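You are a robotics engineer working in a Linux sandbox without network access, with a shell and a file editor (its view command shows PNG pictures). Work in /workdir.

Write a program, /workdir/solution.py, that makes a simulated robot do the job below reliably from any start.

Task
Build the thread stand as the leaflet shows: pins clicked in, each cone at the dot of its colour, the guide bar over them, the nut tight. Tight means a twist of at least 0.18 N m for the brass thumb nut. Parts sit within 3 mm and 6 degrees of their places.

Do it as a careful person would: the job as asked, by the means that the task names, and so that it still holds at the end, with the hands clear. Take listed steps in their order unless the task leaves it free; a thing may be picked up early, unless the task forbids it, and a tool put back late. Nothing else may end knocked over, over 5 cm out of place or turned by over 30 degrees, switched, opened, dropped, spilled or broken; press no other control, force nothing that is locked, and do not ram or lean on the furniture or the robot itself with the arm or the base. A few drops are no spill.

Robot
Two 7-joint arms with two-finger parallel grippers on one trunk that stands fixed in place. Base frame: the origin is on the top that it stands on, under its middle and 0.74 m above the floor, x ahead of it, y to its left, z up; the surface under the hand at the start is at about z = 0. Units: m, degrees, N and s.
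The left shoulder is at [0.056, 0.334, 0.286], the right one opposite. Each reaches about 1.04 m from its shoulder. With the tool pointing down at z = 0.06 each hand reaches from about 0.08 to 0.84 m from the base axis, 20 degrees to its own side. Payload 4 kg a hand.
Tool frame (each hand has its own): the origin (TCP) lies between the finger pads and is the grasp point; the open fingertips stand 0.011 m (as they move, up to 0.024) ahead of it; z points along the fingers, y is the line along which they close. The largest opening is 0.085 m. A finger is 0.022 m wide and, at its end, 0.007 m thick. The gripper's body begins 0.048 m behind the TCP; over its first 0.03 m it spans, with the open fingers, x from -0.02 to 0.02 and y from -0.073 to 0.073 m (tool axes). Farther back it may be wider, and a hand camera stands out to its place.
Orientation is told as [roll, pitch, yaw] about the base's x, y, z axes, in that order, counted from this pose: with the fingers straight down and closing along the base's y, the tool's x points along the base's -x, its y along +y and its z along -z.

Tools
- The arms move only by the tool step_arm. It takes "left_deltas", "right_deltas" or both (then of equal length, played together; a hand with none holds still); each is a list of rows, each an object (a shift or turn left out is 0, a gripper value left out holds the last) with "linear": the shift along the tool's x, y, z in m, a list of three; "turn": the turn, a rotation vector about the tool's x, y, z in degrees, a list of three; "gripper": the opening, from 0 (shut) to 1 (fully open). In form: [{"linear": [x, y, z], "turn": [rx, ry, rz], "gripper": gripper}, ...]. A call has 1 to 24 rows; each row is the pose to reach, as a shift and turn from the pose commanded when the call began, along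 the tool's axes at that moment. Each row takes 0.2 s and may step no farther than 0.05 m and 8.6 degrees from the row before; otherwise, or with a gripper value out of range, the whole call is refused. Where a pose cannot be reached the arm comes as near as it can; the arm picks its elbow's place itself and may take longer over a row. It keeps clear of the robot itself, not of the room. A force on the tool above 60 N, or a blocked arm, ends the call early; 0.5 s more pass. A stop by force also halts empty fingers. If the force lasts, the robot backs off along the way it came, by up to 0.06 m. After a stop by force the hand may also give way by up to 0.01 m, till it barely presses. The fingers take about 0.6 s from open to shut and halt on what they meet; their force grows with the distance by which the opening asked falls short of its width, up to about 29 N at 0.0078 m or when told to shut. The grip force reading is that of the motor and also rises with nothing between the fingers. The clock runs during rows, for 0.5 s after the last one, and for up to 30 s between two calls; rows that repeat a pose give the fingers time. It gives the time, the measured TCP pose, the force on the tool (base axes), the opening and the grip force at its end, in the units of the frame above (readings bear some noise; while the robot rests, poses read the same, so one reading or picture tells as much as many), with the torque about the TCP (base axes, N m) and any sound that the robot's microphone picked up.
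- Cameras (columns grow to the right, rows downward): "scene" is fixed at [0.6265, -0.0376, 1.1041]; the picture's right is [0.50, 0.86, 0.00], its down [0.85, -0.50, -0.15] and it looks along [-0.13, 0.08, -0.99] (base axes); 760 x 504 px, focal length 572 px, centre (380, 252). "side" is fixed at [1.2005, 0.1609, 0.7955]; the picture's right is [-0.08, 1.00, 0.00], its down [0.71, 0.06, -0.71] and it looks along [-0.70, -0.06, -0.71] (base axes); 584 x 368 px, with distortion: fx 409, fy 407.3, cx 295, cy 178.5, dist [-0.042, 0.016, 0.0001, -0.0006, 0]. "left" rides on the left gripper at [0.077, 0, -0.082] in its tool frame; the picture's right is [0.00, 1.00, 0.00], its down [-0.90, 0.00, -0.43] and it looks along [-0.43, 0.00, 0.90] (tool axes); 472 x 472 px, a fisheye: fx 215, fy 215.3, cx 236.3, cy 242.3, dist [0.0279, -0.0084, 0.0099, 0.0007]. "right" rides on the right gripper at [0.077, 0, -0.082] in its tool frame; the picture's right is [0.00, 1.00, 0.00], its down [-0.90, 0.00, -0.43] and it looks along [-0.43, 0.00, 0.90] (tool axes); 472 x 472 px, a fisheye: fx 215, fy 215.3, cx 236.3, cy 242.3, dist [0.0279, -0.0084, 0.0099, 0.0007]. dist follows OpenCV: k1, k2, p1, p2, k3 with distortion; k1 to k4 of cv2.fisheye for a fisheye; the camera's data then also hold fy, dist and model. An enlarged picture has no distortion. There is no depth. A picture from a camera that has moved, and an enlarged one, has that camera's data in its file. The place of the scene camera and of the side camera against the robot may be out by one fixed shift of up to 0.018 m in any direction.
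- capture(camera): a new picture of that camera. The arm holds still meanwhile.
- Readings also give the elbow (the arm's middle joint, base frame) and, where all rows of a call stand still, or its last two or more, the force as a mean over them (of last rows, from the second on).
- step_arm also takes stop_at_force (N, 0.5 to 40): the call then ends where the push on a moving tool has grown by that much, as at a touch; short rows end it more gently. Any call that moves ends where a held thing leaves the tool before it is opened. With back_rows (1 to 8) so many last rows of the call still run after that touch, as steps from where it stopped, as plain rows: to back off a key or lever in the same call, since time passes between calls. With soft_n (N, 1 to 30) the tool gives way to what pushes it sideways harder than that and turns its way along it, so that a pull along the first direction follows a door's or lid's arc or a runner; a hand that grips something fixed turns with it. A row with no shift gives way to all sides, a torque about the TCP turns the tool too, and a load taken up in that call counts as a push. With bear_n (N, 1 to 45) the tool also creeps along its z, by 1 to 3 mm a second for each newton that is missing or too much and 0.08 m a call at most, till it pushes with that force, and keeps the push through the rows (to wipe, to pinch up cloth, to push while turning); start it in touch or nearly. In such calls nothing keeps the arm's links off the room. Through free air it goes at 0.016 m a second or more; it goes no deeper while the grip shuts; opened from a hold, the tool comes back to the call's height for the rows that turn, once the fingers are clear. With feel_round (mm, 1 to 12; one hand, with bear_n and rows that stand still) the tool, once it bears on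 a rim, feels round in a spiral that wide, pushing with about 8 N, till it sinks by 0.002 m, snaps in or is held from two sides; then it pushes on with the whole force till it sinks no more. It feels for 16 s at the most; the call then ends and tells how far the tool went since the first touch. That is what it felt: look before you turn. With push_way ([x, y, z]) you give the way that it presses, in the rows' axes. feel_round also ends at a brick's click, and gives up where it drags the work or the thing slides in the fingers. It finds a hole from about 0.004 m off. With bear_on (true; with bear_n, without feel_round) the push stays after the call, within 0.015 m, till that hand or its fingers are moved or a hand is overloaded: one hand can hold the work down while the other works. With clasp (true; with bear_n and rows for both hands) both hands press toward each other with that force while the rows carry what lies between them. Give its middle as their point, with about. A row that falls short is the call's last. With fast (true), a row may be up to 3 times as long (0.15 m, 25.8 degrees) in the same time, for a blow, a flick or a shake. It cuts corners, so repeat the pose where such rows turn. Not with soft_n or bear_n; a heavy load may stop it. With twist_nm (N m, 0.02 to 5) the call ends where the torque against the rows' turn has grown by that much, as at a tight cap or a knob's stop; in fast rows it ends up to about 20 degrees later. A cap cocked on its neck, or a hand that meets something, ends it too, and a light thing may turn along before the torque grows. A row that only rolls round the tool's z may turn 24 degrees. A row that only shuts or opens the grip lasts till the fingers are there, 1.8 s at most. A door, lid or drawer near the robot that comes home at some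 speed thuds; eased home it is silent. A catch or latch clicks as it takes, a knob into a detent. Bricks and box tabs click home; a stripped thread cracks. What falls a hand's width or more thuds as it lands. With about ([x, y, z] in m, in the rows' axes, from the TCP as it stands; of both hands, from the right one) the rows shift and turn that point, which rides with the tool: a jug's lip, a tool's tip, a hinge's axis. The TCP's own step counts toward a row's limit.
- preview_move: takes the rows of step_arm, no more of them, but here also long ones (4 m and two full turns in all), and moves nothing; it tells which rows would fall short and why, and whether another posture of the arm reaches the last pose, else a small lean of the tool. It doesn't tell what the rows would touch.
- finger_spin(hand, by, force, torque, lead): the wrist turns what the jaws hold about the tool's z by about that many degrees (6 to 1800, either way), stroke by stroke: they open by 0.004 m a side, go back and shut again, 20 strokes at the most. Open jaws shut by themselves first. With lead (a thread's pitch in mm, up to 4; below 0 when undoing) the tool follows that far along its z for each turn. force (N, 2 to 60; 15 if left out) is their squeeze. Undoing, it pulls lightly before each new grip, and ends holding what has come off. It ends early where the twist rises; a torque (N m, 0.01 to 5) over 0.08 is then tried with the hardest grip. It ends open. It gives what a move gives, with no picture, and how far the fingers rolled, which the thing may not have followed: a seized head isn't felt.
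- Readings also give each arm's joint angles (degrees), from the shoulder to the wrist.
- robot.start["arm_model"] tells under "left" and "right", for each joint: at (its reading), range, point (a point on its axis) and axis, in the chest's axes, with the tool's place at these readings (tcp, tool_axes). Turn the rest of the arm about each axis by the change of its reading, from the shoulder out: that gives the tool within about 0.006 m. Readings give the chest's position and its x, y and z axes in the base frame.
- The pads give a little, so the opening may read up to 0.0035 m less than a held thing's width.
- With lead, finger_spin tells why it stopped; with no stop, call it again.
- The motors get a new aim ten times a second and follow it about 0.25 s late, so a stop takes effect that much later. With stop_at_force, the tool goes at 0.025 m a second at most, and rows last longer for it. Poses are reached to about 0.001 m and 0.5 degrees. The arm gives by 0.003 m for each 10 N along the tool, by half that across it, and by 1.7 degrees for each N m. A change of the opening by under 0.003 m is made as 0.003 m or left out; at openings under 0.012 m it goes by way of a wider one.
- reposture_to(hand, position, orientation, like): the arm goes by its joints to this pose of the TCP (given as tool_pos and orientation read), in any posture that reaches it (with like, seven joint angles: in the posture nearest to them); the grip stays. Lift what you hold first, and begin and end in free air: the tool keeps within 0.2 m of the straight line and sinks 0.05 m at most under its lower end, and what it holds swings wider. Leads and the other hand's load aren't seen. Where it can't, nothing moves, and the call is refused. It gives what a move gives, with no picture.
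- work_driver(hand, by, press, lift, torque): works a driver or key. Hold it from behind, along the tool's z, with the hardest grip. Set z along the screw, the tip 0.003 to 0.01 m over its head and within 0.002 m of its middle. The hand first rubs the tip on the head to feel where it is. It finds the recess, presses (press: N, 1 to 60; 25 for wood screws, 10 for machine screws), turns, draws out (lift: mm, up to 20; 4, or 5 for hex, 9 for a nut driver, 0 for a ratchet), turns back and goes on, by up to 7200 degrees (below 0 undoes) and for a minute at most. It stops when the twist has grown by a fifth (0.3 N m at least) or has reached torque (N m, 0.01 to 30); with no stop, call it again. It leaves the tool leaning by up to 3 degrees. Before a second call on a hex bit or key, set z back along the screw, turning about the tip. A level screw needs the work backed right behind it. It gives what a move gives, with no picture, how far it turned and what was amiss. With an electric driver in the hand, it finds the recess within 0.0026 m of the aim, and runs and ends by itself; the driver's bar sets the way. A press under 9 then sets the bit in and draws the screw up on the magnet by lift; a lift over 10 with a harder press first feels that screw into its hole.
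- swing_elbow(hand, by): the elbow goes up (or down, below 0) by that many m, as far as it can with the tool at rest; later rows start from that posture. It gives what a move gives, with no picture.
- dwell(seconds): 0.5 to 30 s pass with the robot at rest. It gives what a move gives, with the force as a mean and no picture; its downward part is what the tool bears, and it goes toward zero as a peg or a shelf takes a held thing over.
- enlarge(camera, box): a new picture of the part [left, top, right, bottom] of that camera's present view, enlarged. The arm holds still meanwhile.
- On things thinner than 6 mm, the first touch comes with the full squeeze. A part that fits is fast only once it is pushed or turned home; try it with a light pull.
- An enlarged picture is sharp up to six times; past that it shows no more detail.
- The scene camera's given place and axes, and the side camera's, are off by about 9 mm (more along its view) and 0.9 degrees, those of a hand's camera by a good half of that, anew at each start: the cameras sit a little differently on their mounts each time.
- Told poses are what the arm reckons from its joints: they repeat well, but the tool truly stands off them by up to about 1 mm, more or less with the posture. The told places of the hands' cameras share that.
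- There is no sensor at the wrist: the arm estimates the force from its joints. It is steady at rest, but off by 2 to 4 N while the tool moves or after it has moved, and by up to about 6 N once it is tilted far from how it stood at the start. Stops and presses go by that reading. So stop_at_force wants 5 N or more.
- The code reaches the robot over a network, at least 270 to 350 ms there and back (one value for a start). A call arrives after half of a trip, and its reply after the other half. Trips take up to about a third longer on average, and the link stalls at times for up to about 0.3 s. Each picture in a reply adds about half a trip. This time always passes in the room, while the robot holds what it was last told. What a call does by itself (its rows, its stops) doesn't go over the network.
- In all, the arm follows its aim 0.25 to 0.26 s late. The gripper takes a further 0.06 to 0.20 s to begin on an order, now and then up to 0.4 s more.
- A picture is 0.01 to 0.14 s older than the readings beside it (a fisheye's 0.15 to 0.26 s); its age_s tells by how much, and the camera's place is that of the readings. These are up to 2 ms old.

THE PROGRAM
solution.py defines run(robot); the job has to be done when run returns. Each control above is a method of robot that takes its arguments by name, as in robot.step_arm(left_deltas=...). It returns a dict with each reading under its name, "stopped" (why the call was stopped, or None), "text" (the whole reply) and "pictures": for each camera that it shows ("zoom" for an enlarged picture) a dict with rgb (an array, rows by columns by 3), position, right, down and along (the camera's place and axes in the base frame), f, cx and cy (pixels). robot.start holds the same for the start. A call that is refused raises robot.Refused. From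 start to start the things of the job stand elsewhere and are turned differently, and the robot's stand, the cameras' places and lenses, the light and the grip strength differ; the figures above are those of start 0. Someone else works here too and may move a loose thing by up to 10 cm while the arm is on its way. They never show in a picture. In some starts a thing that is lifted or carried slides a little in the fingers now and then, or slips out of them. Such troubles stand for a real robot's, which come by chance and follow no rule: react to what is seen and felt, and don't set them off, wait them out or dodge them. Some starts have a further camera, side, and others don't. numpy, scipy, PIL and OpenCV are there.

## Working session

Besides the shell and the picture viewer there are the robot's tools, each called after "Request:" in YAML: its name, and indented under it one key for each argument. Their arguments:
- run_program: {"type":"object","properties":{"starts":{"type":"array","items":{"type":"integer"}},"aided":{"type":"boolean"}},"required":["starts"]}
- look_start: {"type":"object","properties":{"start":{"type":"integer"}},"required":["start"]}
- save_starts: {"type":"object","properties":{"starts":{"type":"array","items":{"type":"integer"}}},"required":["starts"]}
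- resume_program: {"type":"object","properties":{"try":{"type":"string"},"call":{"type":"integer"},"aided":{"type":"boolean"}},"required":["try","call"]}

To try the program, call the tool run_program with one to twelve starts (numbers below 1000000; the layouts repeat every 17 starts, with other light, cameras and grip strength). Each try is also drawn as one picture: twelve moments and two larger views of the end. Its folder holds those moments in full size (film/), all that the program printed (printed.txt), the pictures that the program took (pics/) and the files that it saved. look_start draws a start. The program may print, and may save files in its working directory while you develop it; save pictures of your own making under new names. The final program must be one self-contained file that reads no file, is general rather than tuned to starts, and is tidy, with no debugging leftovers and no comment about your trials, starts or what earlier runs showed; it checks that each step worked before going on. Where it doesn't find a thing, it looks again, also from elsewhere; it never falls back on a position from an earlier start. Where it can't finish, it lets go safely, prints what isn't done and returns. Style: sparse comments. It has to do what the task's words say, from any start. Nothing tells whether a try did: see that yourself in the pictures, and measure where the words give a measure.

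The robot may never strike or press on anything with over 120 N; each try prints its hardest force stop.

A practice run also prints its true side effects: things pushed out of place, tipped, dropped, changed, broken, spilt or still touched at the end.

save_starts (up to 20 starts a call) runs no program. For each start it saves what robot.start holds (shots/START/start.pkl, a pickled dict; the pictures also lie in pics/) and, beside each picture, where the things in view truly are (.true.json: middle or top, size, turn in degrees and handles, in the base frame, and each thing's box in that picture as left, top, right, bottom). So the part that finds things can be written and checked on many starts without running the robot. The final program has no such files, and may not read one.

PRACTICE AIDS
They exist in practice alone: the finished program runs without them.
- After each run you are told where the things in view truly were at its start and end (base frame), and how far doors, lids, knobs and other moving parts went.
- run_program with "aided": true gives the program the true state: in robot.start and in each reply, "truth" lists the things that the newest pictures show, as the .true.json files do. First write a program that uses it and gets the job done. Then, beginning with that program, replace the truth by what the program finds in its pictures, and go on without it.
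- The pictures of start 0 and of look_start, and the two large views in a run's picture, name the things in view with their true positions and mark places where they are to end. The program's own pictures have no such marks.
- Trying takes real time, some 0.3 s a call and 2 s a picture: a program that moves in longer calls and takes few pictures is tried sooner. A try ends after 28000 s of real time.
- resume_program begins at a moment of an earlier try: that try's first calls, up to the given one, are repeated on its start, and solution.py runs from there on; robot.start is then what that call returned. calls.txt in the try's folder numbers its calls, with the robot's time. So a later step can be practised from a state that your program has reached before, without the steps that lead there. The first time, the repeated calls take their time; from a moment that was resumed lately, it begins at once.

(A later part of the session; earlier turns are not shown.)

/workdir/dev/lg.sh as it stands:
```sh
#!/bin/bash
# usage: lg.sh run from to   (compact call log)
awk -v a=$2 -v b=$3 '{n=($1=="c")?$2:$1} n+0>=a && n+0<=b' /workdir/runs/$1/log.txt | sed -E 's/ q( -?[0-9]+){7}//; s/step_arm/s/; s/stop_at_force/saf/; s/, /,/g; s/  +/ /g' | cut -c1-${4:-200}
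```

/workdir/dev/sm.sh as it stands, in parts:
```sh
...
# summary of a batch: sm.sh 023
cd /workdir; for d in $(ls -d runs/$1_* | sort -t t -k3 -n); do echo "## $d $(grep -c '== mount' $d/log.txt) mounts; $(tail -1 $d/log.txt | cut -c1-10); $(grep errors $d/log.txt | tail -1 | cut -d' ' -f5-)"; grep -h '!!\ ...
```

```bash
cd /workdir && dev/lg.sh 026_start4 34 133 190 | grep -v "^ c.*enlarge" | head -150; ls runs/026_start4 | head -80; cat dev/leaf.py
```

```text
34 90s fetch fit pin [0.66 0.11 0.31] [-0.01 0. -0. ] sup 0.9 seen 0.69
 c 35 s l 2 [0.2794,-0.1851,0.075] [0.3,-0.1,47.8] F [0.6,-0.1,0.0] Tz 0.16 o 0.0099 39 
 c 36 s l 3 [0.2792,-0.1852,0.105] [0.3,0.0,47.9] F [-1.6,0.3,-1.7] Tz -0.07 o 0.0099 39 
 c 37 s l 7 [0.2786,-0.1843,0.282] [0.5,-0.2,48.2] F [-1.3,1.5,-2.6] Tz 0.12 o 0.0099 39 
 c 38 s l 3 [0.301,-0.1329,0.3148] [0.1,0.0,47.6] F [-1.9,1.3,-0.4] Tz 0.12 o 0.0217 0 ['heard: thud']
38 98s FORCED DROP pin [ 301.28 -132.51 291.39]
38 98s !! TROUBLE in bring the pin slipped out of the fingers
38 98s -> recover pin
 c 39 s l 2 [0.3012,-0.1332,0.3149] [0.1,-0.1,47.7] F [-2.1,0.9,-0.6] Tz 0.1 o 0.0315 0 
 c 40 s l 4 [0.3004,-0.1333,0.3951] [0.1,-0.1,47.6] F [-1.4,1.2,-0.2] Tz -0.01 o 0.0315 0 
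40 101s -> seek pin
 c 41 s l 13 [0.2949,-0.1213,0.3854] [-0.1,22.0,117.5] F [-0.9,-0.3,0.1] Tz 0.16 o 0.0847 0 
42 104s spot pin lying nothing
 c 43 s l 24 [0.1987,-0.0676,0.3636] [0.0,0.0,-32.6] F [-0.3,0.1,-0.1] Tz 0.0 o 0.0847 0 
44 113s spot pin lying nothing
 c 45 s l 5 [0.1987,-0.0674,0.4194] [0.0,0.0,-32.7] F [-1.1,0.0,-1.9] Tz 0.02 o 0.0847 0 
 c 46 reposture l 0 [0.2888,0.6577,0.4393] [-0.1,-0.1,-125.1] F [0.7,0.3,0.0] Tz 0.04 o 0.0847 0 
 c 54 s l 21 [0.4486,0.1627,0.3857] [0.1,22.0,105.5] F [0.2,1.6,-1.5] Tz -0.04 o 0.0847 0 
 c 55 s l 1 [0.4468,0.163,0.3857] [-0.4,22.1,105.0] F [-1.7,0.1,-1.4] Tz 0.07 o 0.0847 0 
56 134s spot pin lying nothing
 c 57 s l 9 [0.2465,0.2623,0.3841] [-0.3,22.1,106.7] F [1.3,-0.7,-0.4] Tz 0.04 o 0.0847 0 
58 138s spot pin [321.75 479.22 5. ] tilt 90 dz 0.0 sup 0.64 seen 1.0 
58 138s at pin [321.75 479.22 5. ] -67 tilt 90
58 138s plan left [-67. 25. 0.] hold [ 0. -65. 0.] [-23.3 0. 65.36] [321.75 479.22 5. ]
 c 59 s l 24 [0.3388,0.4073,0.1296] [-0.4,25.0,-81.4] F [-0.7,-0.7,1.8] Tz -0.11 o 0.0319 0 
 c 60 s l 4 [0.3473,0.4191,0.1089] [0.1,25.0,-67.0] F [-0.2,0.0,2.0] Tz 0.12 o 0.0319 0 
 c 61 swing_elb l 0 {'by': 0.3} [0.3468,0.42,0.1083] [-0.1,25.2,-67.3] F [-2.2,0.7,-0.3] Tz -0.06 o 0.0319 0 
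 c 62 s l 1 [0.348,0.4186,0.108] [0.3,25.0,-66.6] F [-2.1,0.8,-0.4] Tz -0.03 o 0.0319 0 
63 153s refind pin lying nothing
63 153s -> seek pin
 c 64 s l 23 [0.3274,0.4446,0.3849] [0.3,22.5,150.9] F [-0.5,0.3,-1.5] Tz -0.05 o 0.0851 0 
 c 65 swing_elb l 0 {'by': 0.3} [0.3275,0.445,0.385] [0.1,22.4,151.1] F [-0.6,2.1,0.6] Tz -0.26 o 0.0851 0 ['left hand out of reach,approached as far as the arm can: row 1']
 c 66 s l 1 [0.3288,0.4437,0.3849] [-0.1,21.7,151.0] F [-1.0,1.6,0.0] Tz -0.23 o 0.0851 0 
67 164s spot pin [527.54 581.31 5. ] tilt 90 dz 0.0 sup 0.73 seen 0.84 
67 164s spot pin [454.41 503.6 5. ] tilt 90 dz 0.0 sup 0.72 seen 1.0 
67 164s spot pin [421.13 472.71 5. ] tilt 90 dz 0.0 sup 0.66 seen 1.0 
67 164s spot pin [336.15 380.33 5. ] tilt 90 dz 0.0 sup 0.64 seen 1.0 
67 164s at pin [527.54 581.31 5. ] -134 tilt 90
67 164s plan left [46. -5. 0.] hold [-180. 85. 0.] [-21.81 0. 56.17] [527.54 581.31 5. ]
 c 68 s l 18 [0.4873,0.5413,0.106] [-0.2,-4.9,45.8] F [-0.6,-1.1,0.0] Tz 0.15 o 0.0327 0 
 c 69 swing_elb l 0 {'by': 0.3} [0.4877,0.5408,0.1063] [-0.1,-4.9,45.9] F [-2.5,0.3,0.3] Tz 0.02 o 0.0327 0 ['left hand out of reach,approached as far as the arm can: row 1']
 c 70 s l 1 [0.4884,0.5407,0.107] [-0.1,-4.9,45.9] F [-1.9,0.7,0.4] Tz 0.09 o 0.0327 0 
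71 175s refind pin [2.11 5.09 0. ] tilt 90 dz 0.0 sup 0.66 seen 1.0 
 c 72 s l 1 [0.4894,0.5472,0.0913] [0.3,-5.2,44.1] F [-1.3,1.1,-0.1] Tz 0.11 o 0.0327 0 
 c 73 s l 13 {'saf': 10} [0.4903,0.5475,0.076] [0.3,-5.1,44.1] F [-1.8,-0.5,-1.1] Tz -0.07 o 0.0327 0 ['stopped in row 5 (left hand): FORCE']
73 179s !! TROUBLE in fetch the hand met something on its way down to the pin
73 179s -> recover pin
 c 74 s l 2 [0.4894,0.5474,0.0761] [0.3,-5.2,44.1] F [-2.1,-0.4,-1.2] Tz -0.03 o 0.0327 0 
 c 75 s l 5 [0.4881,0.5477,0.1566] [0.2,-5.2,44.1] F [-2.2,-0.8,-1.5] Tz 0.15 o 0.0327 0 
 c 76 s l 1 [0.4892,0.5476,0.1561] [0.2,-5.1,44.0] F [-1.8,-0.6,-0.8] Tz 0.16 o 0.0327 0 
76 183s plan left [44. -5. 0.] hold [-180. 85. 0.] [-21.81 0. 56.17] [529.65 586.4 5. ]
 c 77 s l 5 [0.4897,0.5466,0.1064] [0.1,-4.8,44.4] F [-0.7,0.6,-0.3] Tz 0.09 o 0.0327 0 
78 185s refind pin [11.09 17.71 0. ] tilt 90 dz 0.0 sup 0.68 seen 1.0 
78 185s plan left [ 46. -15. 0.] hold [-180. 75. 0.] [-22.96 0. 60.7 ] [540.74 604.11 5. ]
 c 79 s l 5 [0.4989,0.5604,0.1082] [-0.2,-14.9,45.9] F [-2.1,-0.6,0.1] Tz 0.02 o 0.0327 0 
80 188s refind pin [-0.94 2.08 0. ] tilt 90 dz 0.0 sup 0.66 seen 1.0 
 c 81 s l 1 [0.499,0.5615,0.0922] [0.0,-15.1,47.5] F [-1.8,0.6,0.8] Tz -0.01 o 0.0327 0 
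 c 82 s l 13 {'saf': 10} [0.5018,0.5603,0.0587] [0.0,-15.4,47.4] F [-0.1,0.9,0.1] Tz -0.01 o 0.0327 0 ['stopped in row 9 (left hand): FORCE']
82 192s !! TROUBLE in fetch the hand met something on its way down to the pin
82 192s -> recover pin
 c 83 s l 2 [0.5019,0.5603,0.0589] [0.0,-15.4,47.4] F [-0.1,0.9,0.1] Tz -0.01 o 0.0327 0 
 c 84 s l 5 [0.5012,0.5605,0.1387] [-0.1,-15.4,47.3] F [-0.9,0.1,0.2] Tz 0.16 o 0.0327 0 
84 195s plan left [ 48. -15. 0.] hold [-180. 75. 0.] [-22.96 0. 60.7 ] [539.81 606.19 5. ]
 c 85 s l 5 [0.4992,0.561,0.1081] [0.0,-15.2,47.3] F [-0.4,-0.2,0.7] Tz 0.0 o 0.0327 0 
86 197s refind pin [-8.66 5.12 0. ] tilt 90 dz 0.0 sup 0.65 seen 1.0 
 c 87 s l 1 [0.4885,0.5679,0.0927] [-0.2,-14.8,46.1] F [-1.5,1.4,0.2] Tz 0.08 o 0.0327 0 
 c 88 s l 13 {'saf': 10} [0.4901,0.5671,0.0642] [-0.1,-14.9,46.0] F [-1.8,1.3,0.2] Tz 0.03 o 0.0327 0 ['stopped in row 8 (left hand): FORCE']
88 201s !! TROUBLE in fetch the hand met something on its way down to the pin
88 201s -> recover pin
 c 89 s l 2 [0.4896,0.5673,0.0645] [-0.2,-15.0,46.0] F [0.1,0.8,0.8] Tz 0.07 o 0.0323 0 
 c 90 s l 5 [0.4886,0.5684,0.1453] [-0.2,-15.0,46.0] F [-0.3,1.2,0.0] Tz 0.07 o 0.0327 0 
 c 91 s l 1 [0.4897,0.5667,0.1436] [-0.2,-14.9,46.0] F [-1.2,1.0,1.1] Tz 0.12 o 0.0327 0 
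91 206s plan left [ 46. -15. 0.] hold [-180. 75. 0.] [-22.96 0. 60.7 ] [531.14 611.31 5. ]
 c 92 s l 5 [0.4888,0.5674,0.1075] [0.2,-15.3,45.9] F [-1.0,-0.1,1.1] Tz 0.14 o 0.0327 0 
93 208s refind pin [-8.14 8.08 0. ] tilt 90 dz 0.0 sup 0.66 seen 1.0 
 c 94 s l 1 [0.4819,0.5751,0.0928] [-0.1,-14.9,47.5] F [-1.5,0.3,1.2] Tz -0.11 o 0.0327 0 
 c 95 s l 13 {'saf': 10} [0.483,0.5743,0.0297] [0.1,-15.1,47.3] F [1.3,0.3,4.8] Tz 0.01 o 0.0327 0 
 c 96 s l 2 [0.4821,0.5744,0.0278] [0.1,-15.2,47.3] F [0.5,1.6,0.7] Tz 0.03 o 0.0 32 
96 214s !! TROUBLE in fetch the fingers did not close on the pin
96 214s -> recover pin
 c 97 s l 2 [0.4822,0.5746,0.0286] [0.1,-15.2,47.3] F [0.6,-1.0,1.6] Tz 0.01 o 0.0315 0 
 c 98 s l 4 [0.4815,0.575,0.1076] [0.0,-15.1,47.3] F [-1.6,2.1,-0.7] Tz -0.22 o 0.0319 0 
98 218s plan left [ 48. -15. 0.] hold [-180. 75. 0.] [-22.96 0. 60.7 ] [523.01 619.39 5. ]
 c 99 s l 5 [0.4813,0.575,0.1071] [0.0,-15.1,47.8] F [-1.4,1.2,-1.1] Tz -0.11 o 0.0319 0 
100 220s refind pin lying nothing
100 220s -> seek pin
 c 101 s l 19 [0.4802,0.5907,0.3839] [-0.1,21.7,160.8] F [-0.9,0.5,-1.5] Tz -0.03 o 0.0851 0 
102 225s spot pin [330.03 424.77 5. ] tilt 90 dz 0.0 sup 0.74 seen 0.84 
102 225s spot pin [353.89 459.42 5. ] tilt 90 dz 0.0 sup 0.74 seen 1.0 
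102 225s spot pin [398.91 510.49 5. ] tilt 90 dz 0.0 sup 0.66 seen 1.0 
102 225s spot pin [478.27 609.66 5. ] tilt 90 dz 0.0 sup 0.63 seen 1.0 
102 225s at pin [330.03 424.77 5. ] 53 tilt 90
102 225s plan left [-127. -25. 0.] hold [-180. 65. 0.] [-23.3 0. 65.36] [330.03 424.77 5. ]
 c 103 s l 15 [0.3693,0.4767,0.1083] [0.0,-25.1,-127.2] F [-0.4,-1.1,-1.1] Tz 0.04 o 0.0315 0 
104 231s refind pin [16.99 23.59 0. ] tilt 90 dz 0.0 sup 0.64 seen 1.0 
104 231s plan left [-129. -25. 0.] hold [-180. 65. 0.] [-23.3 0. 65.36] [347.01 448.36 5. ]
 c 105 s l 5 [0.3876,0.4992,0.1076] [0.1,-25.0,-128.6] F [-2.4,-2.1,-0.7] Tz 0.22 o 0.0315 0 
106 234s refind pin [-16.99 -23.59 0. ] tilt 90 dz 0.0 sup 0.68 seen 1.0 
106 234s plan left [-127. -25. 0.] hold [-180. 65. 0.] [-23.3 0. 65.36] [330.03 424.77 5. ]
 c 107 s l 5 [0.3696,0.4765,0.1082] [0.1,-25.1,-127.1] F [0.2,-0.7,-3.0] Tz -0.17 o 0.0315 0 
108 237s refind pin [-4.61 -4.01 0. ] tilt 90 dz 0.0 sup 0.64 seen 1.0 
 c 109 s l 1 [0.3664,0.4715,0.0927] [0.0,-25.0,-128.6] F [-0.8,-1.2,-1.0] Tz -0.05 o 0.0315 0 
 c 110 s l 13 {'saf': 10} [0.3665,0.4722,0.0292] [-0.3,-24.9,-128.4] F [0.5,-2.6,1.4] Tz 0.12 o 0.0315 0 
 c 111 s l 2 [0.3662,0.4723,0.0281] [-0.3,-24.9,-128.4] F [-1.3,-1.2,-0.8] Tz 0.17 o 0.0 32 
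111 244s !! TROUBLE in fetch the fingers did not close on the pin
111 244s -> recover pin
 c 112 s l 2 [0.3664,0.4724,0.0283] [-0.4,-24.8,-128.4] F [-0.7,-0.9,-0.6] Tz 0.15 o 0.0319 0 
 c 113 s l 4 [0.366,0.4726,0.1079] [-0.3,-24.8,-128.5] F [-1.1,-0.2,-1.3] Tz 0.11 o 0.0319 0 
113 247s plan left [51. 25. 0.] hold [ 0. -65. 0.] [-23.3 0. 65.36] [325.41 420.76 5. ]
 c 114 s l 24 [0.3662,0.4721,0.1084] [0.0,19.5,71.7] F [-0.8,-0.3,-0.6] Tz 0.0 o 0.0319 0 
 c 115 s l 5 [0.3665,0.4717,0.1078] [0.0,24.8,51.3] F [-1.0,-1.3,-1.8] Tz 0.14 o 0.0319 0 
 c 116 swing_elb l 0 {'by': 0.3} [0.3661,0.472,0.1078] [0.0,24.8,51.3] F [-0.2,-0.8,-0.6] Tz 0.04 o 0.0319 0 ['left hand out of reach,approached as far as the arm can: row 1']
 c 117 s l 1 [0.3664,0.4716,0.1085] [0.0,25.3,51.3] F [0.0,0.1,-1.3] Tz 0.12 o 0.0319 0 
118 258s refind pin [-25.7 21.74 0. ] tilt 90 dz 0.0 sup 0.67 seen 1.0 
118 258s plan left [-134. -25. 0.] hold [-180. 65. 0.] [-23.3 0. 65.36] [299.71 442.49 5. ]
 c 119 s l 24 [0.3464,0.4884,0.1088] [0.0,-21.0,-147.4] F [-2.1,0.1,-1.5] Tz 0.22 o 0.0319 0 
 c 120 s l 4 [0.3448,0.4894,0.1083] [-0.3,-25.0,-133.6] F [-0.1,-0.8,-0.4] Tz 0.1 o 0.0319 0 
 c 121 swing_elb l 0 {'by': 0.3} [0.3446,0.4894,0.1086] [-0.3,-25.1,-133.6] F [-1.1,-1.1,-0.9] Tz -0.03 o 0.0319 0 ['left hand out of reach,approached as far as the arm can: row 1']
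 c 122 s l 1 [0.3452,0.4895,0.108] [0.1,-24.8,-133.3] F [-1.5,-0.9,-0.4] Tz 0.02 o 0.0319 0 
123 270s refind pin [8.14 6.33 0. ] tilt 90 dz 0.0 sup 0.67 seen 1.0 
 c 124 s l 1 [0.3514,0.4982,0.0922] [0.3,-25.0,-132.0] F [-0.8,-1.8,-0.5] Tz 0.06 o 0.0319 0 
 c 125 s l 13 {'saf': 10} [0.3513,0.497,0.0285] [-0.1,-24.9,-132.0] F [0.4,-2.5,1.5] Tz 0.05 o 0.0319 0 
 c 126 s l 2 [0.3513,0.497,0.0285] [0.0,-24.9,-132.0] F [-0.8,-1.9,0.0] Tz 0.1 o 0.0 31 
126 276s !! TROUBLE in fetch the fingers did not close on the pin
126 276s -> recover pin
 c 127 s l 2 [0.3513,0.497,0.0285] [0.0,-24.9,-132.0] F [-1.1,-1.9,-0.1] Tz 0.11 o 0.0319 0 
 c 128 s l 5 [0.3518,0.4973,0.1093] [0.1,-24.8,-132.1] F [-0.8,-0.2,-1.9] Tz 0.17 o 0.0319 0 
128 280s plan left [-132. -25. 0.] hold [-180. 65. 0.] [-23.3 0. 48.36] [307.85 448.82 5. ]
 c 129 s l 5 [0.3406,0.4846,0.1079] [0.1,-24.9,-132.1] F [-0.2,-0.1,-0.8] Tz 0.17 o 0.0319 0 
130 282s refind pin [-20.14 23.67 0. ] tilt 90 dz 0.0 sup 0.68 seen 1.0 
130 282s !! TROUBLE in plan the pin is out of reach
130 282s !! TROUBLE in mount the pin could not be fitted
130 282s -> leave
 c 131 s l 2 [0.3406,0.4847,0.1078] [0.1,-24.9,-132.1] F [-0.2,-0.1,-0.8] Tz 0.17 o 0.0502 0 
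 c 132 s l 11 [0.3399,0.4856,0.4207] [0.0,-0.2,-132.1] F [-1.1,0.7,-1.3] Tz 0.0 o 0.0502 0 
 c 133 reposture l 0 [0.2899,0.658,0.4397] [0.0,0.2,-124.9] F [-1.3,-1.7,-0.6] Tz 0.05 o 0.0502 0 
calls.txt
film
film.png
log.txt
paths.jsonl
pics
printed.txt
solution.py
state0026.pkl
state0038.pkl
state0073.pkl
state0082.pkl
state0088.pkl
state0096.pkl
state0111.pkl
state0126.pkl
v008_calibrate_base.jpg
v008_calibrate_fit_base.jpg
v010_calibrate_base.jpg
v010_calibrate_fit_base.jpg
v012_calibrate_base.jpg
v012_calibrate_fit_base.jpg
v016_calibrate_base.jpg
v016_calibrate_fit_base.jpg
v020_calibrate_base.jpg
v020_calibrate_fit_base.jpg
v022_calibrate_base.jpg
v022_calibrate_fit_base.jpg
v024_calibrate_base.jpg
v024_calibrate_fit_base.jpg
v026_calibrate_base.jpg
v026_calibrate_fit_base.jpg
v030_refind_pin .jpg
v031_sight_bes_pin.jpg
v034_fetch_fit_pin.jpg
v058_spot_pinL.jpg
v063_refind_pinL.jpg
v067_spot_pinL.jpg
v071_refind_pinL.jpg
v078_refind_pinL.jpg
v080_refind_pinL.jpg
v086_refind_pinL.jpg
v093_refind_pinL.jpg
v100_refind_pinL.jpg
v102_spot_pinL.jpg
v104_refind_pinL.jpg
v106_refind_pinL.jpg
v108_refind_pinL.jpg
v118_refind_pinL.jpg
v123_refind_pinL.jpg
v130_refind_pinL.jpg
import sys,json,glob,pickle
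for f in ('a_geom','b_parts'): exec(open(f'/workdir/src/{f}.py').read())
np.set_printoptions(precision=0, suppress=True, linewidth=200)
for d in sorted(glob.glob(f'/workdir/runs/{sys.argv[1]}_*'),key=lambda d:int(d.split('start')[1])):
    s=int(d.split('start')[1]); L=[]
    for k in range(s%17,37,17):
        for cam in ('scene','left','right','side'):
            try: L+=[x for x in json.load(open(f'/workdir/shots/{k}/pics/000_{cam}.true.json'))['things'] if 'leaf' in x['name']]
            except FileNotFoundError: pass
    if not L: print(s,'unknown'); continue
    L=L[0]; F=upright([*L['centre'][:2],0],L['yaw'] if L['yaw']>0 else L['yaw']+180).inv()
    a,b=np.array([-0.0965,0]),np.array([0.0965,0.265])
    def dist(P):
        P=F(P); q=P[...,1:]; t=np.clip((q-a)@(b-a)/((b-a)@(b-a)),0,1)
        return np.hypot(np.linalg.norm(q-a-t[...,None]*(b-a),axis=-1),np.maximum(abs(P[...,0])-0.21,0))
    kin={h:Kinematics(pickle.load(open(f'/workdir/shots/{s%17}/start.pkl','rb')),h) for h in HANDS}
    best=[]
    for line in open(d+'/paths.jsonl'):
        n,h,o,el,rows=json.loads(line); poses=[Pose(r[:3],Rotation.from_rotvec(r[3:],degrees=True).as_matrix()) for r in rows]; B=hand_balls(o)
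        g=min((dist(p(B[:,:3]))-B[:,3]).min() for p in poses); f=(dist(kin[h].forearms(poses))-0.05).min()
        best.append((round(g/MM),round(f/MM),round((dist(np.array(el))-0.06)/MM),n))
    print(s,'hand',[(b[0],b[3]) for b in sorted(best)[:3]],'fore',min((b[1],b[3]) for b in best),'elbow',min((b[2],b[3]) for b in best))
```

```bash
cd /workdir && cat dev/mont.py; python3 dev/mont.py tmp/m.jpg 4 380 runs/026_start4/v058_spot_pinL.jpg runs/026_start4/v063_refind_pinL.jpg runs/026_start4/v067_spot_pinL.jpg runs/026_start4/v071_refind_pinL.jpg runs/026_start4/v102_spot_pinL.jpg runs/026_start4/v104_refind_pinL.jpg runs/026_start4/pics/042*.png runs/026_start4/pics/044*.png; ls runs/026_start4/pics | head -60
```

```text
import sys,cv2,numpy as np
# usage: mont.py out cols cell files...
out,cols,cell=sys.argv[1],int(sys.argv[2]),int(sys.argv[3]); fs=sys.argv[4:]
ims=[cv2.imread(f) for f in fs]
hh=max(int(round(cell*i.shape[0]/i.shape[1])) for i in ims)
rows=(len(ims)+cols-1)//cols
o=np.zeros((rows*hh,cols*cell,3),np.uint8)
for k,(im,f) in enumerate(zip(ims,fs)):
    h=int(round(cell*im.shape[0]/im.shape[1]))
    im=cv2.resize(im,(cell,h),interpolation=cv2.INTER_AREA if cell<im.shape[1] else cv2.INTER_CUBIC)
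    lab=f.split('/')[-1][:-4]
    if 'start' in f: lab=f.split('start')[1].split('/')[0]+':'+lab
    cv2.putText(im,lab,(3,12),0,0.42,(0,0,0),3);cv2.putText(im,lab,(3,12),0,0.42,(0,255,255),1)
    o[k//cols*hh:k//cols*hh+h,k%cols*cell:k%cols*cell+cell]=im
cv2.imwrite(out,o)
000_left.json
000_left.png
000_right.json
000_right.png
000_scene.json
000_scene.png
000_side.json
000_side.png
006_zoom.json
006_zoom.png
007_zoom.json
007_zoom.png
009_zoom.json
009_zoom.png
012_zoom.json
012_zoom.png
015_zoom.json
015_zoom.png
017_zoom.json
017_zoom.png
022_zoom.json
022_zoom.png
027_zoom.json
027_zoom.png
030_zoom.json
030_zoom.png
032_zoom.json
032_zoom.png
035_zoom.json
035_zoom.png
040_zoom.json
040_zoom.png
041_zoom.json
041_zoom.png
045_zoom.json
045_zoom.png
056_zoom.json
056_zoom.png
059_zoom.json
059_zoom.png
063_zoom.json
063_zoom.png
064_zoom.json
064_zoom.png
065_zoom.json
065_zoom.png
066_zoom.json
066_zoom.png
067_zoom.json
067_zoom.png
068_zoom.json
068_zoom.png
069_zoom.json
069_zoom.png
073_zoom.json
073_zoom.png
075_zoom.json
075_zoom.png
081_zoom.json
081_zoom.png[ WARN:0@0.020] global loadsave.cpp:275 findDecoder imread_('runs/026_start4/pics/042*.png'): can't open/read file: check file path/integrity
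[ WARN:0@0.020] global loadsave.cpp:275 findDecoder imread_('runs/026_start4/pics/044*.png'): can't open/read file: check file path/integrity
Traceback (most recent call last):
  File "/workdir/dev/mont.py", line 5, in <module>
    hh=max(int(round(cell*i.shape[0]/i.shape[1])) for i in ims)
  File "/workdir/dev/mont.py", line 5, in <genexpr>
    hh=max(int(round(cell*i.shape[0]/i.shape[1])) for i in ims)
                          ^^^^^^^
AttributeError: 'NoneType' object has no attribute 'shape'
```

View /workdir/tmp/m.jpg

```text
The path /workdir/tmp/m.jpg does not exist. Please provide a valid path.
```

```bash
cd /workdir && python3 dev/mont.py tmp/m.jpg 4 380 runs/026_start4/v058_spot_pinL.jpg runs/026_start4/v063_refind_pinL.jpg runs/026_start4/v067_spot_pinL.jpg runs/026_start4/v071_refind_pinL.jpg runs/026_start4/v102_spot_pinL.jpg runs/026_start4/v104_refind_pinL.jpg runs/026_start4/pics/056_zoom.png runs/026_start4/pics/059_zoom.png
```

```text
(no output)
```

View /workdir/tmp/m.jpg

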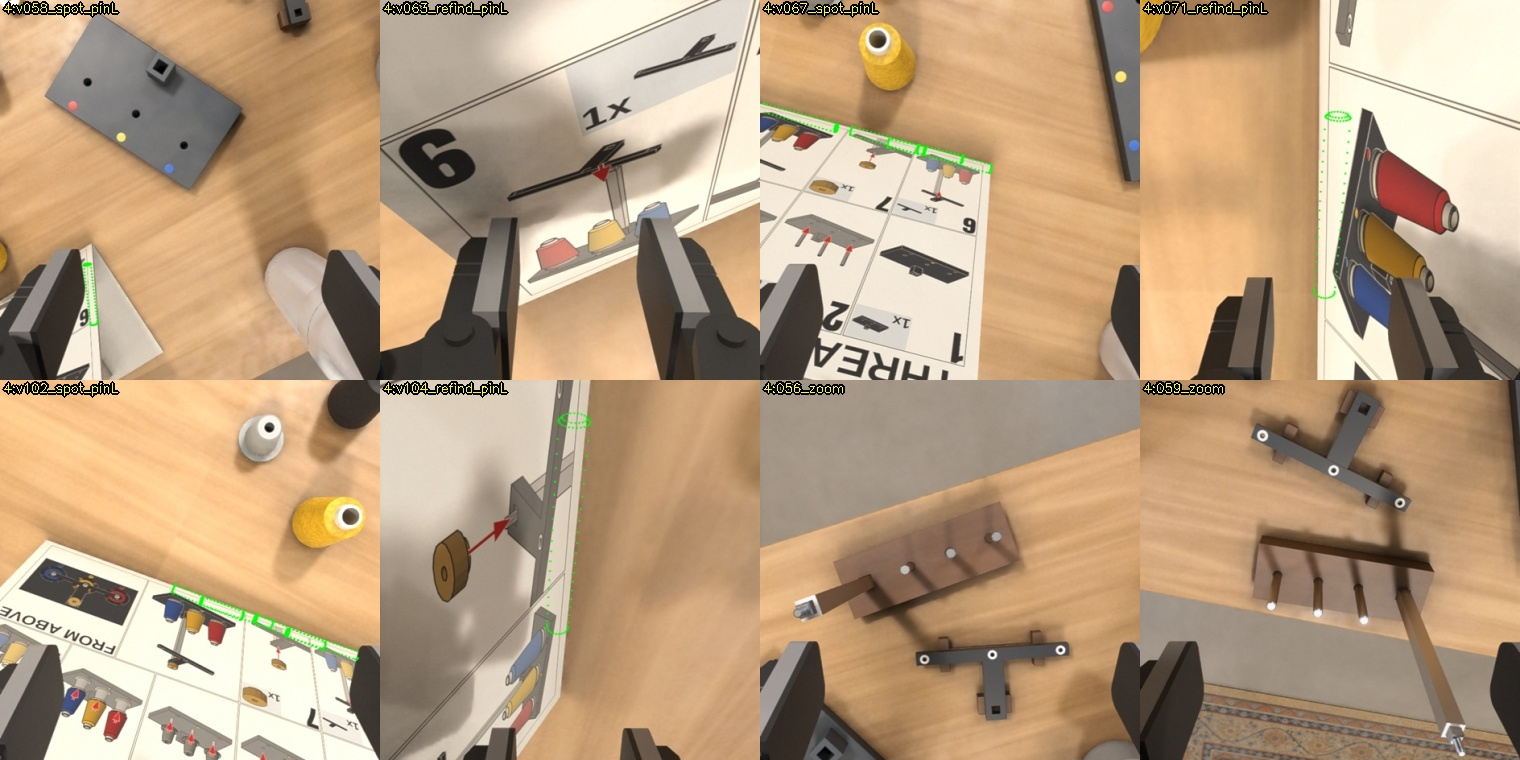

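```bash
cd /workdir && ls runs | tr '\n' ' '; echo; for d in runs/0[01]*_* runs/02[0-5]_*; do f=$d/log.txt; [ -f $f ] || f=$d/printed.txt; if grep -q "left the tool\|slipped" $f; then echo "## $d"; grep -h -B1 "left the tool\|slipped" $f | sed -E 's/ q( -?[0-9]+){7}//; s/  +/ /g' | cut -c1-260 | head -6; fi; done
```

```text
002_start1 003_start1 004_start0 006_start0 007_start14 007_start16 007_start2 007_start23 008_start0 009_start0 010_start0 011_start0 012_start0 013_start1 013_start2 014_start2 015_start3 015_start4 015_start5 015_start6 015_start7 015_start8 016_start3 016_start9 017_start9 018_start9 019_start9 020_start9 021_start9 022_start9 023_start10 023_start11 023_start12 023_start13 023_start15 023_start17 023_start18 023_start19 023_start20 023_start21 024_start1 024_start6 025_start11 025_start13 025_start15 025_start19 025_start20 026_start1 026_start20 026_start4 026_start6 026_start9 
## runs/023_start11
 c 163 step_arm l 3 [0.4894, 0.0655, 0.0679] [0.0, 0.1, 19.9] F [-0.7, -1.1, -1.3] Tz -0.07 o 0.0335 38 
 c 164 step_arm l 24 [0.4764, 0.0922, 0.1378] [0.1, 0.4, 110.4] F [-0.6, -1.0, -0.4] Tz -0.25 o 0.0132 3 ['heard: thud', 'stopped in row 16 (left hand): the held thing left the tool']
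164 336s !! TROUBLE in bring the cone holder slipped out of the fingers
## runs/023_start13
 c 251 step_arm l 3 [0.5593, 0.2811, 0.1184] [0.1, 0.1, 40.2] F [-1.0, 0.2, -2.1] Tz 0.12 o 0.0436 32 
 c 252 step_arm l 11 [0.5271, 0.2588, 0.1737] [-0.1, 0.1, 58.6] F [0.6, 0.3, -0.7] Tz -0.03 o 0.0053 2 ['stopped in row 6 (left hand): the held thing left the tool']
252 521s !! TROUBLE in bring the blue cone slipped out of the fingers
## runs/025_start11
 c 138 step_arm l 3 [0.2684, 0.2401, 0.0703] [-0.3, -11.8, 160.2] F [0.9, -1.0, 5.7] Tz -0.22 o 0.0267 38 
 c 139 step_arm l 13 [0.268, 0.2397, 0.108] [0.0, -11.8, 160.2] F [-0.8, -0.6, -1.6] Tz -0.26 o 0.0 29 ['stopped in row 3 (left hand): the held thing left the tool']
139 286s !! TROUBLE in bring the cone holder slipped out of the fingers
--
 c 229 step_arm l 3 [0.5095, 0.441, 0.1105] [0.2, 0.1, 60.1] F [0.9, -1.0, -2.8] Tz -0.14 o 0.0465 38 
 c 230 step_arm l 17 [0.4271, 0.2431, 0.211] [-0.1, -0.2, 61.4] F [0.0, 0.8, -0.3] Tz -0.1 o 0.004 3 ['heard: thud', 'stopped in row 12 (left hand): the held thing left the tool']
## runs/025_start13
 c 166 step_arm l 3 [0.682, 0.2566, 0.0677] [0.2, -25.0, 60.2] F [0.8, 1.0, -0.8] Tz -0.14 o 0.0353 32 
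 c 167 step_arm l 16 [0.6432, 0.2433, 0.1607] [-0.1, -25.1, 63.9] F [0.5, -1.5, 2.8] Tz 0.15 o 0.0 26 ['heard: thud', 'stopped in row 6 (left hand): the held thing left the tool']
167 366s !! TROUBLE in bring the cone holder slipped out of the fingers
--
 c 344 step_arm l 2 [0.5797, 0.128, 0.0258] [-0.2, 0.0, 19.8] F [2.6, 0.8, 2.8] Tz 0.12 o 0.0281 32 
 c 345 step_arm l 3 [0.5802, 0.1278, 0.0561] [-0.2, -0.1, 19.8] F [0.4, 0.2, -0.9] Tz -0.07 o 0.0 25 ['stopped in row 3 (left hand): the held thing left the tool']
```

```bash
cd /workdir && for s in 9 1 20; do echo "#### $s"; dev/lg.sh 026_start$s 38 240 170 | grep -v "^ c" | head -50; done
```

```text
#### 9
39 96s FORCED DROP pin [338.87 248.73 170.5 ]
39 96s !! TROUBLE in bring the pin slipped out of the fingers
39 96s -> recover pin
41 99s -> seek pin
43 102s spot pin lying nothing
47 112s spot pin [297.73 414.35 5. ] tilt 90 dz 0.0 sup 0.67 seen 1.0 
47 112s at pin [297.73 414.35 5. ] 39 tilt 90
47 112s plan left [-141. -25. 0.] hold [-180. 65. 0.] [-23.3 0. 48.36] [297.73 414.35 5. ]
49 118s refind pin [ 2.81 -0.19 0. ] tilt 90 dz 0.0 sup 0.71 seen 1.0 
51 122s !! TROUBLE in fetch the hand met something on its way down to the pin
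51 122s -> recover pin
53 125s plan left [-143. -25. 0.] hold [-180. 65. 0.] [-23.3 0. 48.36] [300.53 414.16 5. ]
55 127s refind pin [-4.36 4.63 0. ] tilt 90 dz 0.0 sup 0.72 seen 1.0 
57 130s !! TROUBLE in fetch the hand met something on its way down to the pin
57 130s -> recover pin
59 133s plan left [-144. -25. 0.] hold [-180. 65. 0.] [-23.3 0. 48.36] [296.17 418.8 5. ]
61 135s refind pin [-6.73 7.06 0. ] tilt 90 dz 0.0 sup 0.72 seen 1.0 
63 140s !! TROUBLE in fetch the hand met something on its way down to the pin
63 140s -> recover pin
65 144s plan left [-146. -25. 0.] hold [-180. 65. 0.] [-23.3 0. 48.36] [289.44 425.85 5. ]
67 145s refind pin [-21.1 22.68 0. ] tilt 90 dz 0.0 sup 0.71 seen 1.0 
67 145s plan left [-148. -15. 0.] hold [-180. 75. 0.] [-22.96 0. 43.7 ] [268.34 448.53 5. ]
69 148s refind pin [2.93 2.3 0. ] tilt 90 dz 0.0 sup 0.72 seen 1.0 
71 153s !! TROUBLE in fetch the hand met something on its way down to the pin
71 153s -> recover pin
73 156s plan left [-149. -15. 0.] hold [-180. 75. 0.] [-22.96 0. 43.7 ] [271.27 450.83 5. ]
75 158s refind pin [-13.84 16.71 0. ] tilt 90 dz 0.0 sup 0.75 seen 1.0 
75 158s !! TROUBLE in plan the pin is out of reach
75 158s -> recover pin
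77 162s !! TROUBLE in plan the pin is out of reach
77 162s -> recover pin
79 164s !! TROUBLE in plan the pin is out of reach
79 164s !! TROUBLE in mount the pin could not be fitted
79 164s -> leave
#### 1
39 97s plan left [-151. 0. 0.] hold [-200. 0. 0.] [ 0. 0. 68.] [ 280.75 -225.22 6.11]
42 104s refind pin block [-0.52 -0.66 0. ] tilt 0 dz 0.3 sup 0.92 seen 0.7 
43 104s sight best_of pin [-0.81 -0.21 -0.06] [ 0.08 0.1 -0. ] sup 0.96 seen 0.69
46 110s fetch fit pin [-0.01 -0.14 -0.05] [-0.07 -0.05 0. ] sup 0.92 seen 0.69
51 124s gauge fit pin [-0.55 -0. 0.04] [-0.06 0.17 0. ] sup 0.8 seen 0.77
51 124s gauge best_of pin [-0.55 -0. 0.04] [-0.06 0.17 0. ] sup 0.8 seen 0.77
52 124s fit_base fit base [ 0.09 0.51 -0.26] [-0. -0. 0.16] sup 0.93 seen 0.95
57 134s entered [ 0.17 -0.03 2.67] 0.1 F [ 1.9 -0.4 -3. ]
58 134s fit_base fit base [-0.31 -0.07 -0.14] [-0. 0. -0.29] sup 0.99 seen 0.49
63 141s seen_in_seat best_of pin [-0.04 0.19 0.49] [0.34 0.37 0. ] sup 0.94 seen 0.73
63 141s == mount pin
63 141s plan left [49. 0. 0.] hold [0. 0. 0.] [ 0. 0. 68.] [ 310.9 -190.4 6. ]
65 146s refind pin block [-0.07 0.52 0. ] tilt 0 dz 0.5 sup 0.9 seen 0.63 
66 146s sight best_of pin [0.1 0.23 0.09] [ 0.02 -0.04 -0. ] sup 0.95 seen 0.69
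69 152s fetch fit pin [0.39 0.23 0.13] [-0.03 -0.02 -0. ] sup 0.82 seen 0.69
74 167s FORCED DROP pin [397.36 123.47 133.12]
74 167s !! TROUBLE in bring the pin slipped out of the fingers
74 167s -> recover pin
76 170s -> seek pin
78 175s spot pin lying nothing
80 182s spot pin lying nothing
92 201s spot pin lying nothing
94 206s spot pin [384.82 393.39 5. ] tilt 90 dz 0.0 sup 0.69 seen 0.84 
94 206s at pin [384.82 393.39 5. ] -131 tilt 90
94 206s plan right [ 49. -35. 0.] hold [-180. 55. 0.] [-22.83 0. 70.01] [384.82 393.39 5. ]
96 214s -> calibrate right
100 223s calibrate base [ 2.68 -2.87 -0.37] tilt 0 dz -1.5 sup 0.89 seen 0.9 
100 223s calibrate fit base [ 0.11 -0.15 -0.25] [-0.39 -0.28 0.03] sup 0.89 seen 0.9
104 231s calibrate base [0.07 5.12 0. ] tilt 0 dz -1.7 sup 0.74 seen 0.88 
104 231s calibrate fit base [ 0. 0.15 -0.28] [ 0.3 0.02 -0.05] sup 0.73 seen 0.88
108 236s calibrate base [-1.22 -0.24 0. ] tilt 0 dz -1.2 sup 0.82 seen 0.88 
108 236s calibrate fit base [ 0.38 0.12 -0.85] [ 0.19 -0.54 0.01] sup 0.78 seen 0.88
110 242s calibrate base [-0.15 -4.04 0. ] tilt 0 dz -1.9 sup 0.78 seen 0.88 
110 242s calibrate fit base [ 0.04 -0.11 -0.09] [-0.47 -0.15 -0.01] sup 0.81 seen 0.88
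114 251s calibrate base [-2.98 1.86 0. ] tilt 0 dz -2.2 sup 0.92 seen 0.82 
114 251s calibrate fit base [ 0.09 0.05 -0.23] [ 0.17 -0.19 -0. ] sup 0.89 seen 0.82
116 254s calibrate base [-0.32 -1.3 0. ] tilt 0 dz -2.1 sup 0.86 seen 0.81 
116 254s calibrate fit base [-0.36 0.04 0.61] [-0. 1.07 -0.01] sup 0.88 seen 0.8
118 258s calibrate base [ 2.64 -1.63 0. ] tilt 0 dz -2.6 sup 0.88 seen 0.82 
118 258s calibrate fit base [ 0.07 0.03 -0.19] [ 0.02 -0.12 -0.01] sup 0.86 seen 0.82
120 262s calibrate base [0.59 0.64 0. ] tilt 0 dz -1.6 sup 0.8 seen 0.87 
120 262s calibrate fit base [-0.19 -0.17 -0.13] [-0.37 0.51 0.01] sup 0.8 seen 0.87
120 262s calibrated [-1.64 1.21 -1.96] [ 0.27 -0.04 -0.56] [408.02 132.26 -0.12] 84.353 {('red','yellow','blue')}
125 273s refind pin lying nothing
125 273s -> seek pin
129 289s spot pin [499.67 526.42 5. ] tilt 90 dz 0.0 sup 0.7 seen 0.84 
129 289s spot pin [434.89 450.21 5. ] tilt 90 dz 0.0 sup 0.69 seen 1.0 
129 289s spot pin [404. 421.8 5. ] tilt 90 dz 0.0 sup 0.65 seen 1.0 
129 289s spot pin [127.51 451.5 5. ] tilt 90 dz 0.0 sup 0.62 seen 0.84 
129 289s at pin [499.67 526.42 5. ] -134 tilt 90
#### 20
38 99s FORCED DROP pin [410.29 207.17 352.02]
38 99s !! TROUBLE in bring the pin slipped out of the fingers
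38 99s -> recover pin
41 103s seen_in_seat best_of pin [ 0.01 -0.01 -3. ] [ 0. -0.01 -0. ] sup 0.07 seen 0.71
41 103s UNSEEN
43 106s fit_base fit base [-0.14 0.21 0.13] [-0. 0. -0.01] sup 0.76 seen 0.83
44 106s seen_in_seat best_of pin [-0.06 0. -6.03] [ 0. -0.14 0. ] sup 0.23 seen 0.69
44 106s UNSEEN
47 115s fit_base fit base [ 0.29 -0.49 -0.52] [-0. 0. 0.07] sup 0.75 seen 0.84
48 115s seen_in_seat best_of pin [-0.02 0. 0.03] [ 0.06 -0.11 -0. ] sup 0.22 seen 0.73
48 115s UNSEEN
48 115s -> seek pin
50 122s spot pin lying nothing
52 128s spot pin lying nothing
64 147s spot pin lying nothing
66 151s spot pin [331.31 405.99 5. ] tilt 90 dz 0.0 sup 0.72 seen 1.0 
66 151s spot pin [298.88 378.41 5. ] tilt 90 dz 0.0 sup 0.69 seen 1.0 
66 151s spot pin [374.46 457.9 5. ] tilt 90 dz 0.0 sup 0.64 seen 1.0 
66 151s spot pin [210.36 285.15 5. ] tilt 90 dz 0.0 sup 0.64 seen 1.0 
66 151s at pin [331.31 405.99 5. ] -138 tilt 90
66 151s !! TROUBLE in inspect the pin is not in its seat
66 151s -> recover pin
69 157s plan right [ 42. -25. 0.] hold [-180. 65. 0.] [-23.3 0. 65.36] [331.31 405.99 5. ]
70 163s -> calibrate right
74 172s calibrate base [-6.04 5.79 0.57] tilt 0 dz 2.6 sup 0.93 seen 0.97 
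74 172s calibrate fit base [-0.39 0.14 -0.61] [ 0.66 0.95 -0.1 ] sup 1.0 seen 0.97
78 180s calibrate base [ 3.71 -12.72 0. ] tilt 0 dz 1.2 sup 0.74 seen 0.95 
78 180s calibrate fit base [-0.15 0. -0.32] [-0.3 0.51 0.03] sup 0.76 seen 0.95
80 183s calibrate base [1.52 0.67 0. ] tilt 0 dz 1.7 sup 0.77 seen 0.95 
80 183s calibrate fit base [-0.1 0.02 -0.06] [-0.19 0.33 -0.02] sup 0.79 seen 0.95
82 189s calibrate base [-3.07 10.9 0. ] tilt 0 dz 2.4 sup 0.75 seen 0.95 
82 189s calibrate fit base [-0.27 0.09 -0.34] [ 0.92 1.11 -0.21] sup 0.82 seen 0.95
86 197s calibrate base [11.32 -2.78 0. ] tilt 0 dz 2.2 sup 0.8 seen 0.93 
86 197s calibrate fit base [-0.27 0.15 -0.64] [ 0.69 0.2 -0.2 ] sup 0.87 seen 0.93
88 200s calibrate base [0.55 2.19 0. ] tilt 0 dz 1.9 sup 0.8 seen 0.93 
88 200s calibrate fit base [-0.15 0.13 -0.47] [ 0.76 -0.13 -0.21] sup 0.88 seen 0.93
90 204s calibrate base [-4.2 3.73 0. ] tilt 0 dz 3.8 sup 0.77 seen 0.93 
90 204s calibrate fit base [-0.28 0.36 -1.36] [ 1.09 0.17 -0.14] sup 0.85 seen 0.93
92 207s calibrate base [-5.52 -0.91 0. ] tilt 0 dz 2.7 sup 0.79 seen 0.93 
92 207s calibrate fit base [-0.11 0.09 -0.14] [ 0.37 0.38 -0.05] sup 0.81 seen 0.93
92 207s calibrated [3.13 1.49 2.21] [ 0.26 0.79 -0.2 ] [384.29 138.08 -0.02] -107.443 {('red','yellow','blue')}
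97 219s refind pin lying nothing
97 219s -> seek pin
103 237s spot pin [262.51 341.54 5. ] tilt 90 dz 0.0 sup 0.74 seen 1.0 
103 237s spot pin [398.52 473.2 5. ] tilt 90 dz 0.0 sup 0.64 seen 1.0 
103 237s spot pin [306.2 378.16 5. ] tilt 90 dz 0.0 sup 0.62 seen 1.0 
103 237s at pin [398.52 473.2 5. ] -138 tilt 90
103 237s plan right [-138. 35. 0.] hold [ 0. -55. 0.] [-22.83 0. 70.01] [398.52 473.2 5. ]
110 258s refind pin [-3.28 -1.46 0. ] tilt 90 dz 0.0 sup 0.66 seen 1.0 
112 261s !! TROUBLE in fetch the hand met something on its way down to the pin
```

```bash
cd /workdir && grep -h "SLID" -B3 runs/02[35]_*/log.txt | grep -o "gauge best_of [a-z]*" | sort | uniq -c; dev/lg.sh 026_start6 38 50 170 | grep -v "^ c" | head -12; ls runs/026_start6 runs/024_start1 runs/024_start6 | grep -i "spot\|L.jpg"; cat tmp/lie.py; cat dev/data.py dev/off.py
```

```text
      7 gauge best_of cone
      1 gauge best_of pin
38 101s FORCED DROP pin [413.12 -21.37 350.33]
38 101s !! TROUBLE in bring the pin slipped out of the fingers
38 101s -> recover pin
40 105s -> seek pin
42 108s spot pin [407.57 -62.06 5. ] tilt 90 dz 0.0 sup 0.86 seen 1.0 
42 108s at pin [407.57 -62.06 5. ] -64 tilt 90
42 108s !! TROUBLE in plan the pin is out of reach
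42 108s -> recover pin
44 114s !! TROUBLE in plan the pin is out of reach
44 114s -> recover pin
45 116s !! TROUBLE in plan the pin is out of reach
45 116s -> recover pin
v004_spot_fin_base.jpg
v004_spot_fin_cone.jpg
v004_spot_fin_guid.jpg
v004_spot_fin_nut.jpg
v004_spot_fin_pin .jpg
v005_spot_fin_cone.jpg
v005_spot_fin_guid.jpg
v005_spot_fin_pin .jpg
v006_spot_fin_cone.jpg
v004_spot_fin_base.jpg
v004_spot_fin_cone.jpg
v004_spot_fin_guid.jpg
v004_spot_fin_nut.jpg
v004_spot_fin_pin .jpg
v005_spot_fin_cone.jpg
v005_spot_fin_pin .jpg
v006_spot_fin_cone.jpg
v042_spot_pinL.jpg
exec(open('/workdir/dev/data.py').read())
END={'024_start1':[(CONE,.509,.041,0),(HOLDER,.639,.178,0),(MAST,.555,.297,0),(PIN,.511,.111,0),(PIN,.372,.187,.02)],
     '024_start6':[(CONE,.434,.29,0),(HOLDER,.391,.033,0),(MAST,.663,.4,0),(PIN,.712,.325,0),(PIN,.452,.171,.02)]}
parts=[globals()[n] for n in sys.argv[1].split(',')]; ims=[]
for run,things in END.items():
    log,V=run_views(run); cs=sorted(V)[-12:]
    for c in [cs[i] for i in eval(sys.argv[2])]:
        v=mkview(V[c]); scene=V[c][2]=='scene'
        d=v.camera.R[:,2]; centre=v.camera.p-d*(v.camera.p[2]-0.03)/d[2]
        for part in parts:
            T=[np.array([x,y,z+0.01]) for p,x,y,z in things if p is part]; T=[t for t in T if v.shows(t[None],10)[0]]
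            t0=time.process_time()
            fits=v.find(part,part.resting(centre,0,[t for t in part.tilts if t][int(sys.argv[3]) if len(sys.argv)>3 else 0]),0.3 if scene else 0.26,most=6,fallen=True)
            out=[]
            for f in fits:
                m=f.pose(part.middle); e=min([np.linalg.norm((m-t)[:2]) for t in T] or [9])
                out.append(f"{'*' if e<(0.045 if scene else 0.015) else ''}{f.support:.2f}/{f.seen:.2f}"+(f"(z{m[2]/MM:.0f},t{f.pose.tilt:.0f})" if e<(0.045 if scene else 0.015) and len(out)<2 else ''))
            print(run[-1],c,V[c][2][0],part.name[:6],len(T),*out[:5],f'{time.process_time()-t0:.0f}s')
            if fits:
                im=v.picture['rgb'][...,::-1].copy(); draw(im,v,part,fits[0].pose); cv2.imwrite(f'tmp/l_{run[-1]}_{c}_{part.name[:6].strip()}.png',im)
exec(open('/workdir/dev/off.py').read())
import re,os
np.set_printoptions(precision=2, suppress=True, linewidth=200)
def run_views(run):
    """call number -> (picture file, correction)"""
    log=open(f'/workdir/runs/{run}/log.txt').read()
    cal=[(int(m[1]),np.r_[np.array(m[2].split(),float)*MM,np.radians(np.array(m[3].split(),float))]) for m in re.finditer(r'(\d+) \d+s +calibrated \[(.*?)\] \[(.*?)\]',log)]
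    nums=[int(re.findall(r'\d+',l)[0]) for l in open(f'/workdir/runs/{run}/calls.txt') if 'enlarge' in l]
    pics=sorted(glob.glob(f'/workdir/runs/{run}/pics/*_zoom.png'))
    moves=[(int(m[1]),m[2],Pose(eval(m[3]),Rotation.from_euler('xyz',eval(m[4]),degrees=True).as_matrix()@TOOL_DOWN),float(m[5])) for m in re.finditer(r'  c (\d+) \S+ (.) .*?(\[[-\d., e]+\]) (\[[-\d., e]+\]) F .*? o (\S+)',log)]
    out={}
    for n,p in zip(nums,pics):
        if json.load(open(p[:-4]+'.json'))['position'][2]>0.9: out[n]=(p,np.zeros(6),'scene',None,0); continue
        _,h,tool,o=[m for m in moves if m[0]<n][-1]
        out[n]=(p,cal[min(len(cal)-1,h=='r')][1],h,tool,o)
    return log,out
def truth(start):
    return json.load(open(f'/workdir/shots/{start}/pics/000_scene.true.json'))['things']
def mkview(entry):
    p,corr,c,tool,o=entry; balls=()
    if tool:
        balls=hand_balls(min(o,0.085)); balls=balls[balls[:,2]>-0.08]; balls[:,:3]=tool(balls[:,:3])
    v=View(load(p),corr,balls); v.tool=tool
    return v
import sys,json,time,glob
for f in ('a_geom','b_parts','c_vision'): exec(open(f'/workdir/src/{f}.py').read())
sys.path.insert(0,'/workdir/tmp')
def load(f):
    d=json.load(open(f[:-4]+'.json')); d['rgb']=cv2.imread(f)[...,::-1].copy(); return d
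def draw(im,v,part,pose,col=(0,255,0),others=(),s=1):
    e=part.edges_from(pose.inv()(v.camera.p)); P=pose(e[:,:3]); fr=v.free(P,Thing(part,pose),others)
    for u in v.project(P[fr]): cv2.circle(im,(int((u[0]*s-.5)*16),int((u[1]*s-.5)*16)),10,col,-1,cv2.LINE_AA,4)
```

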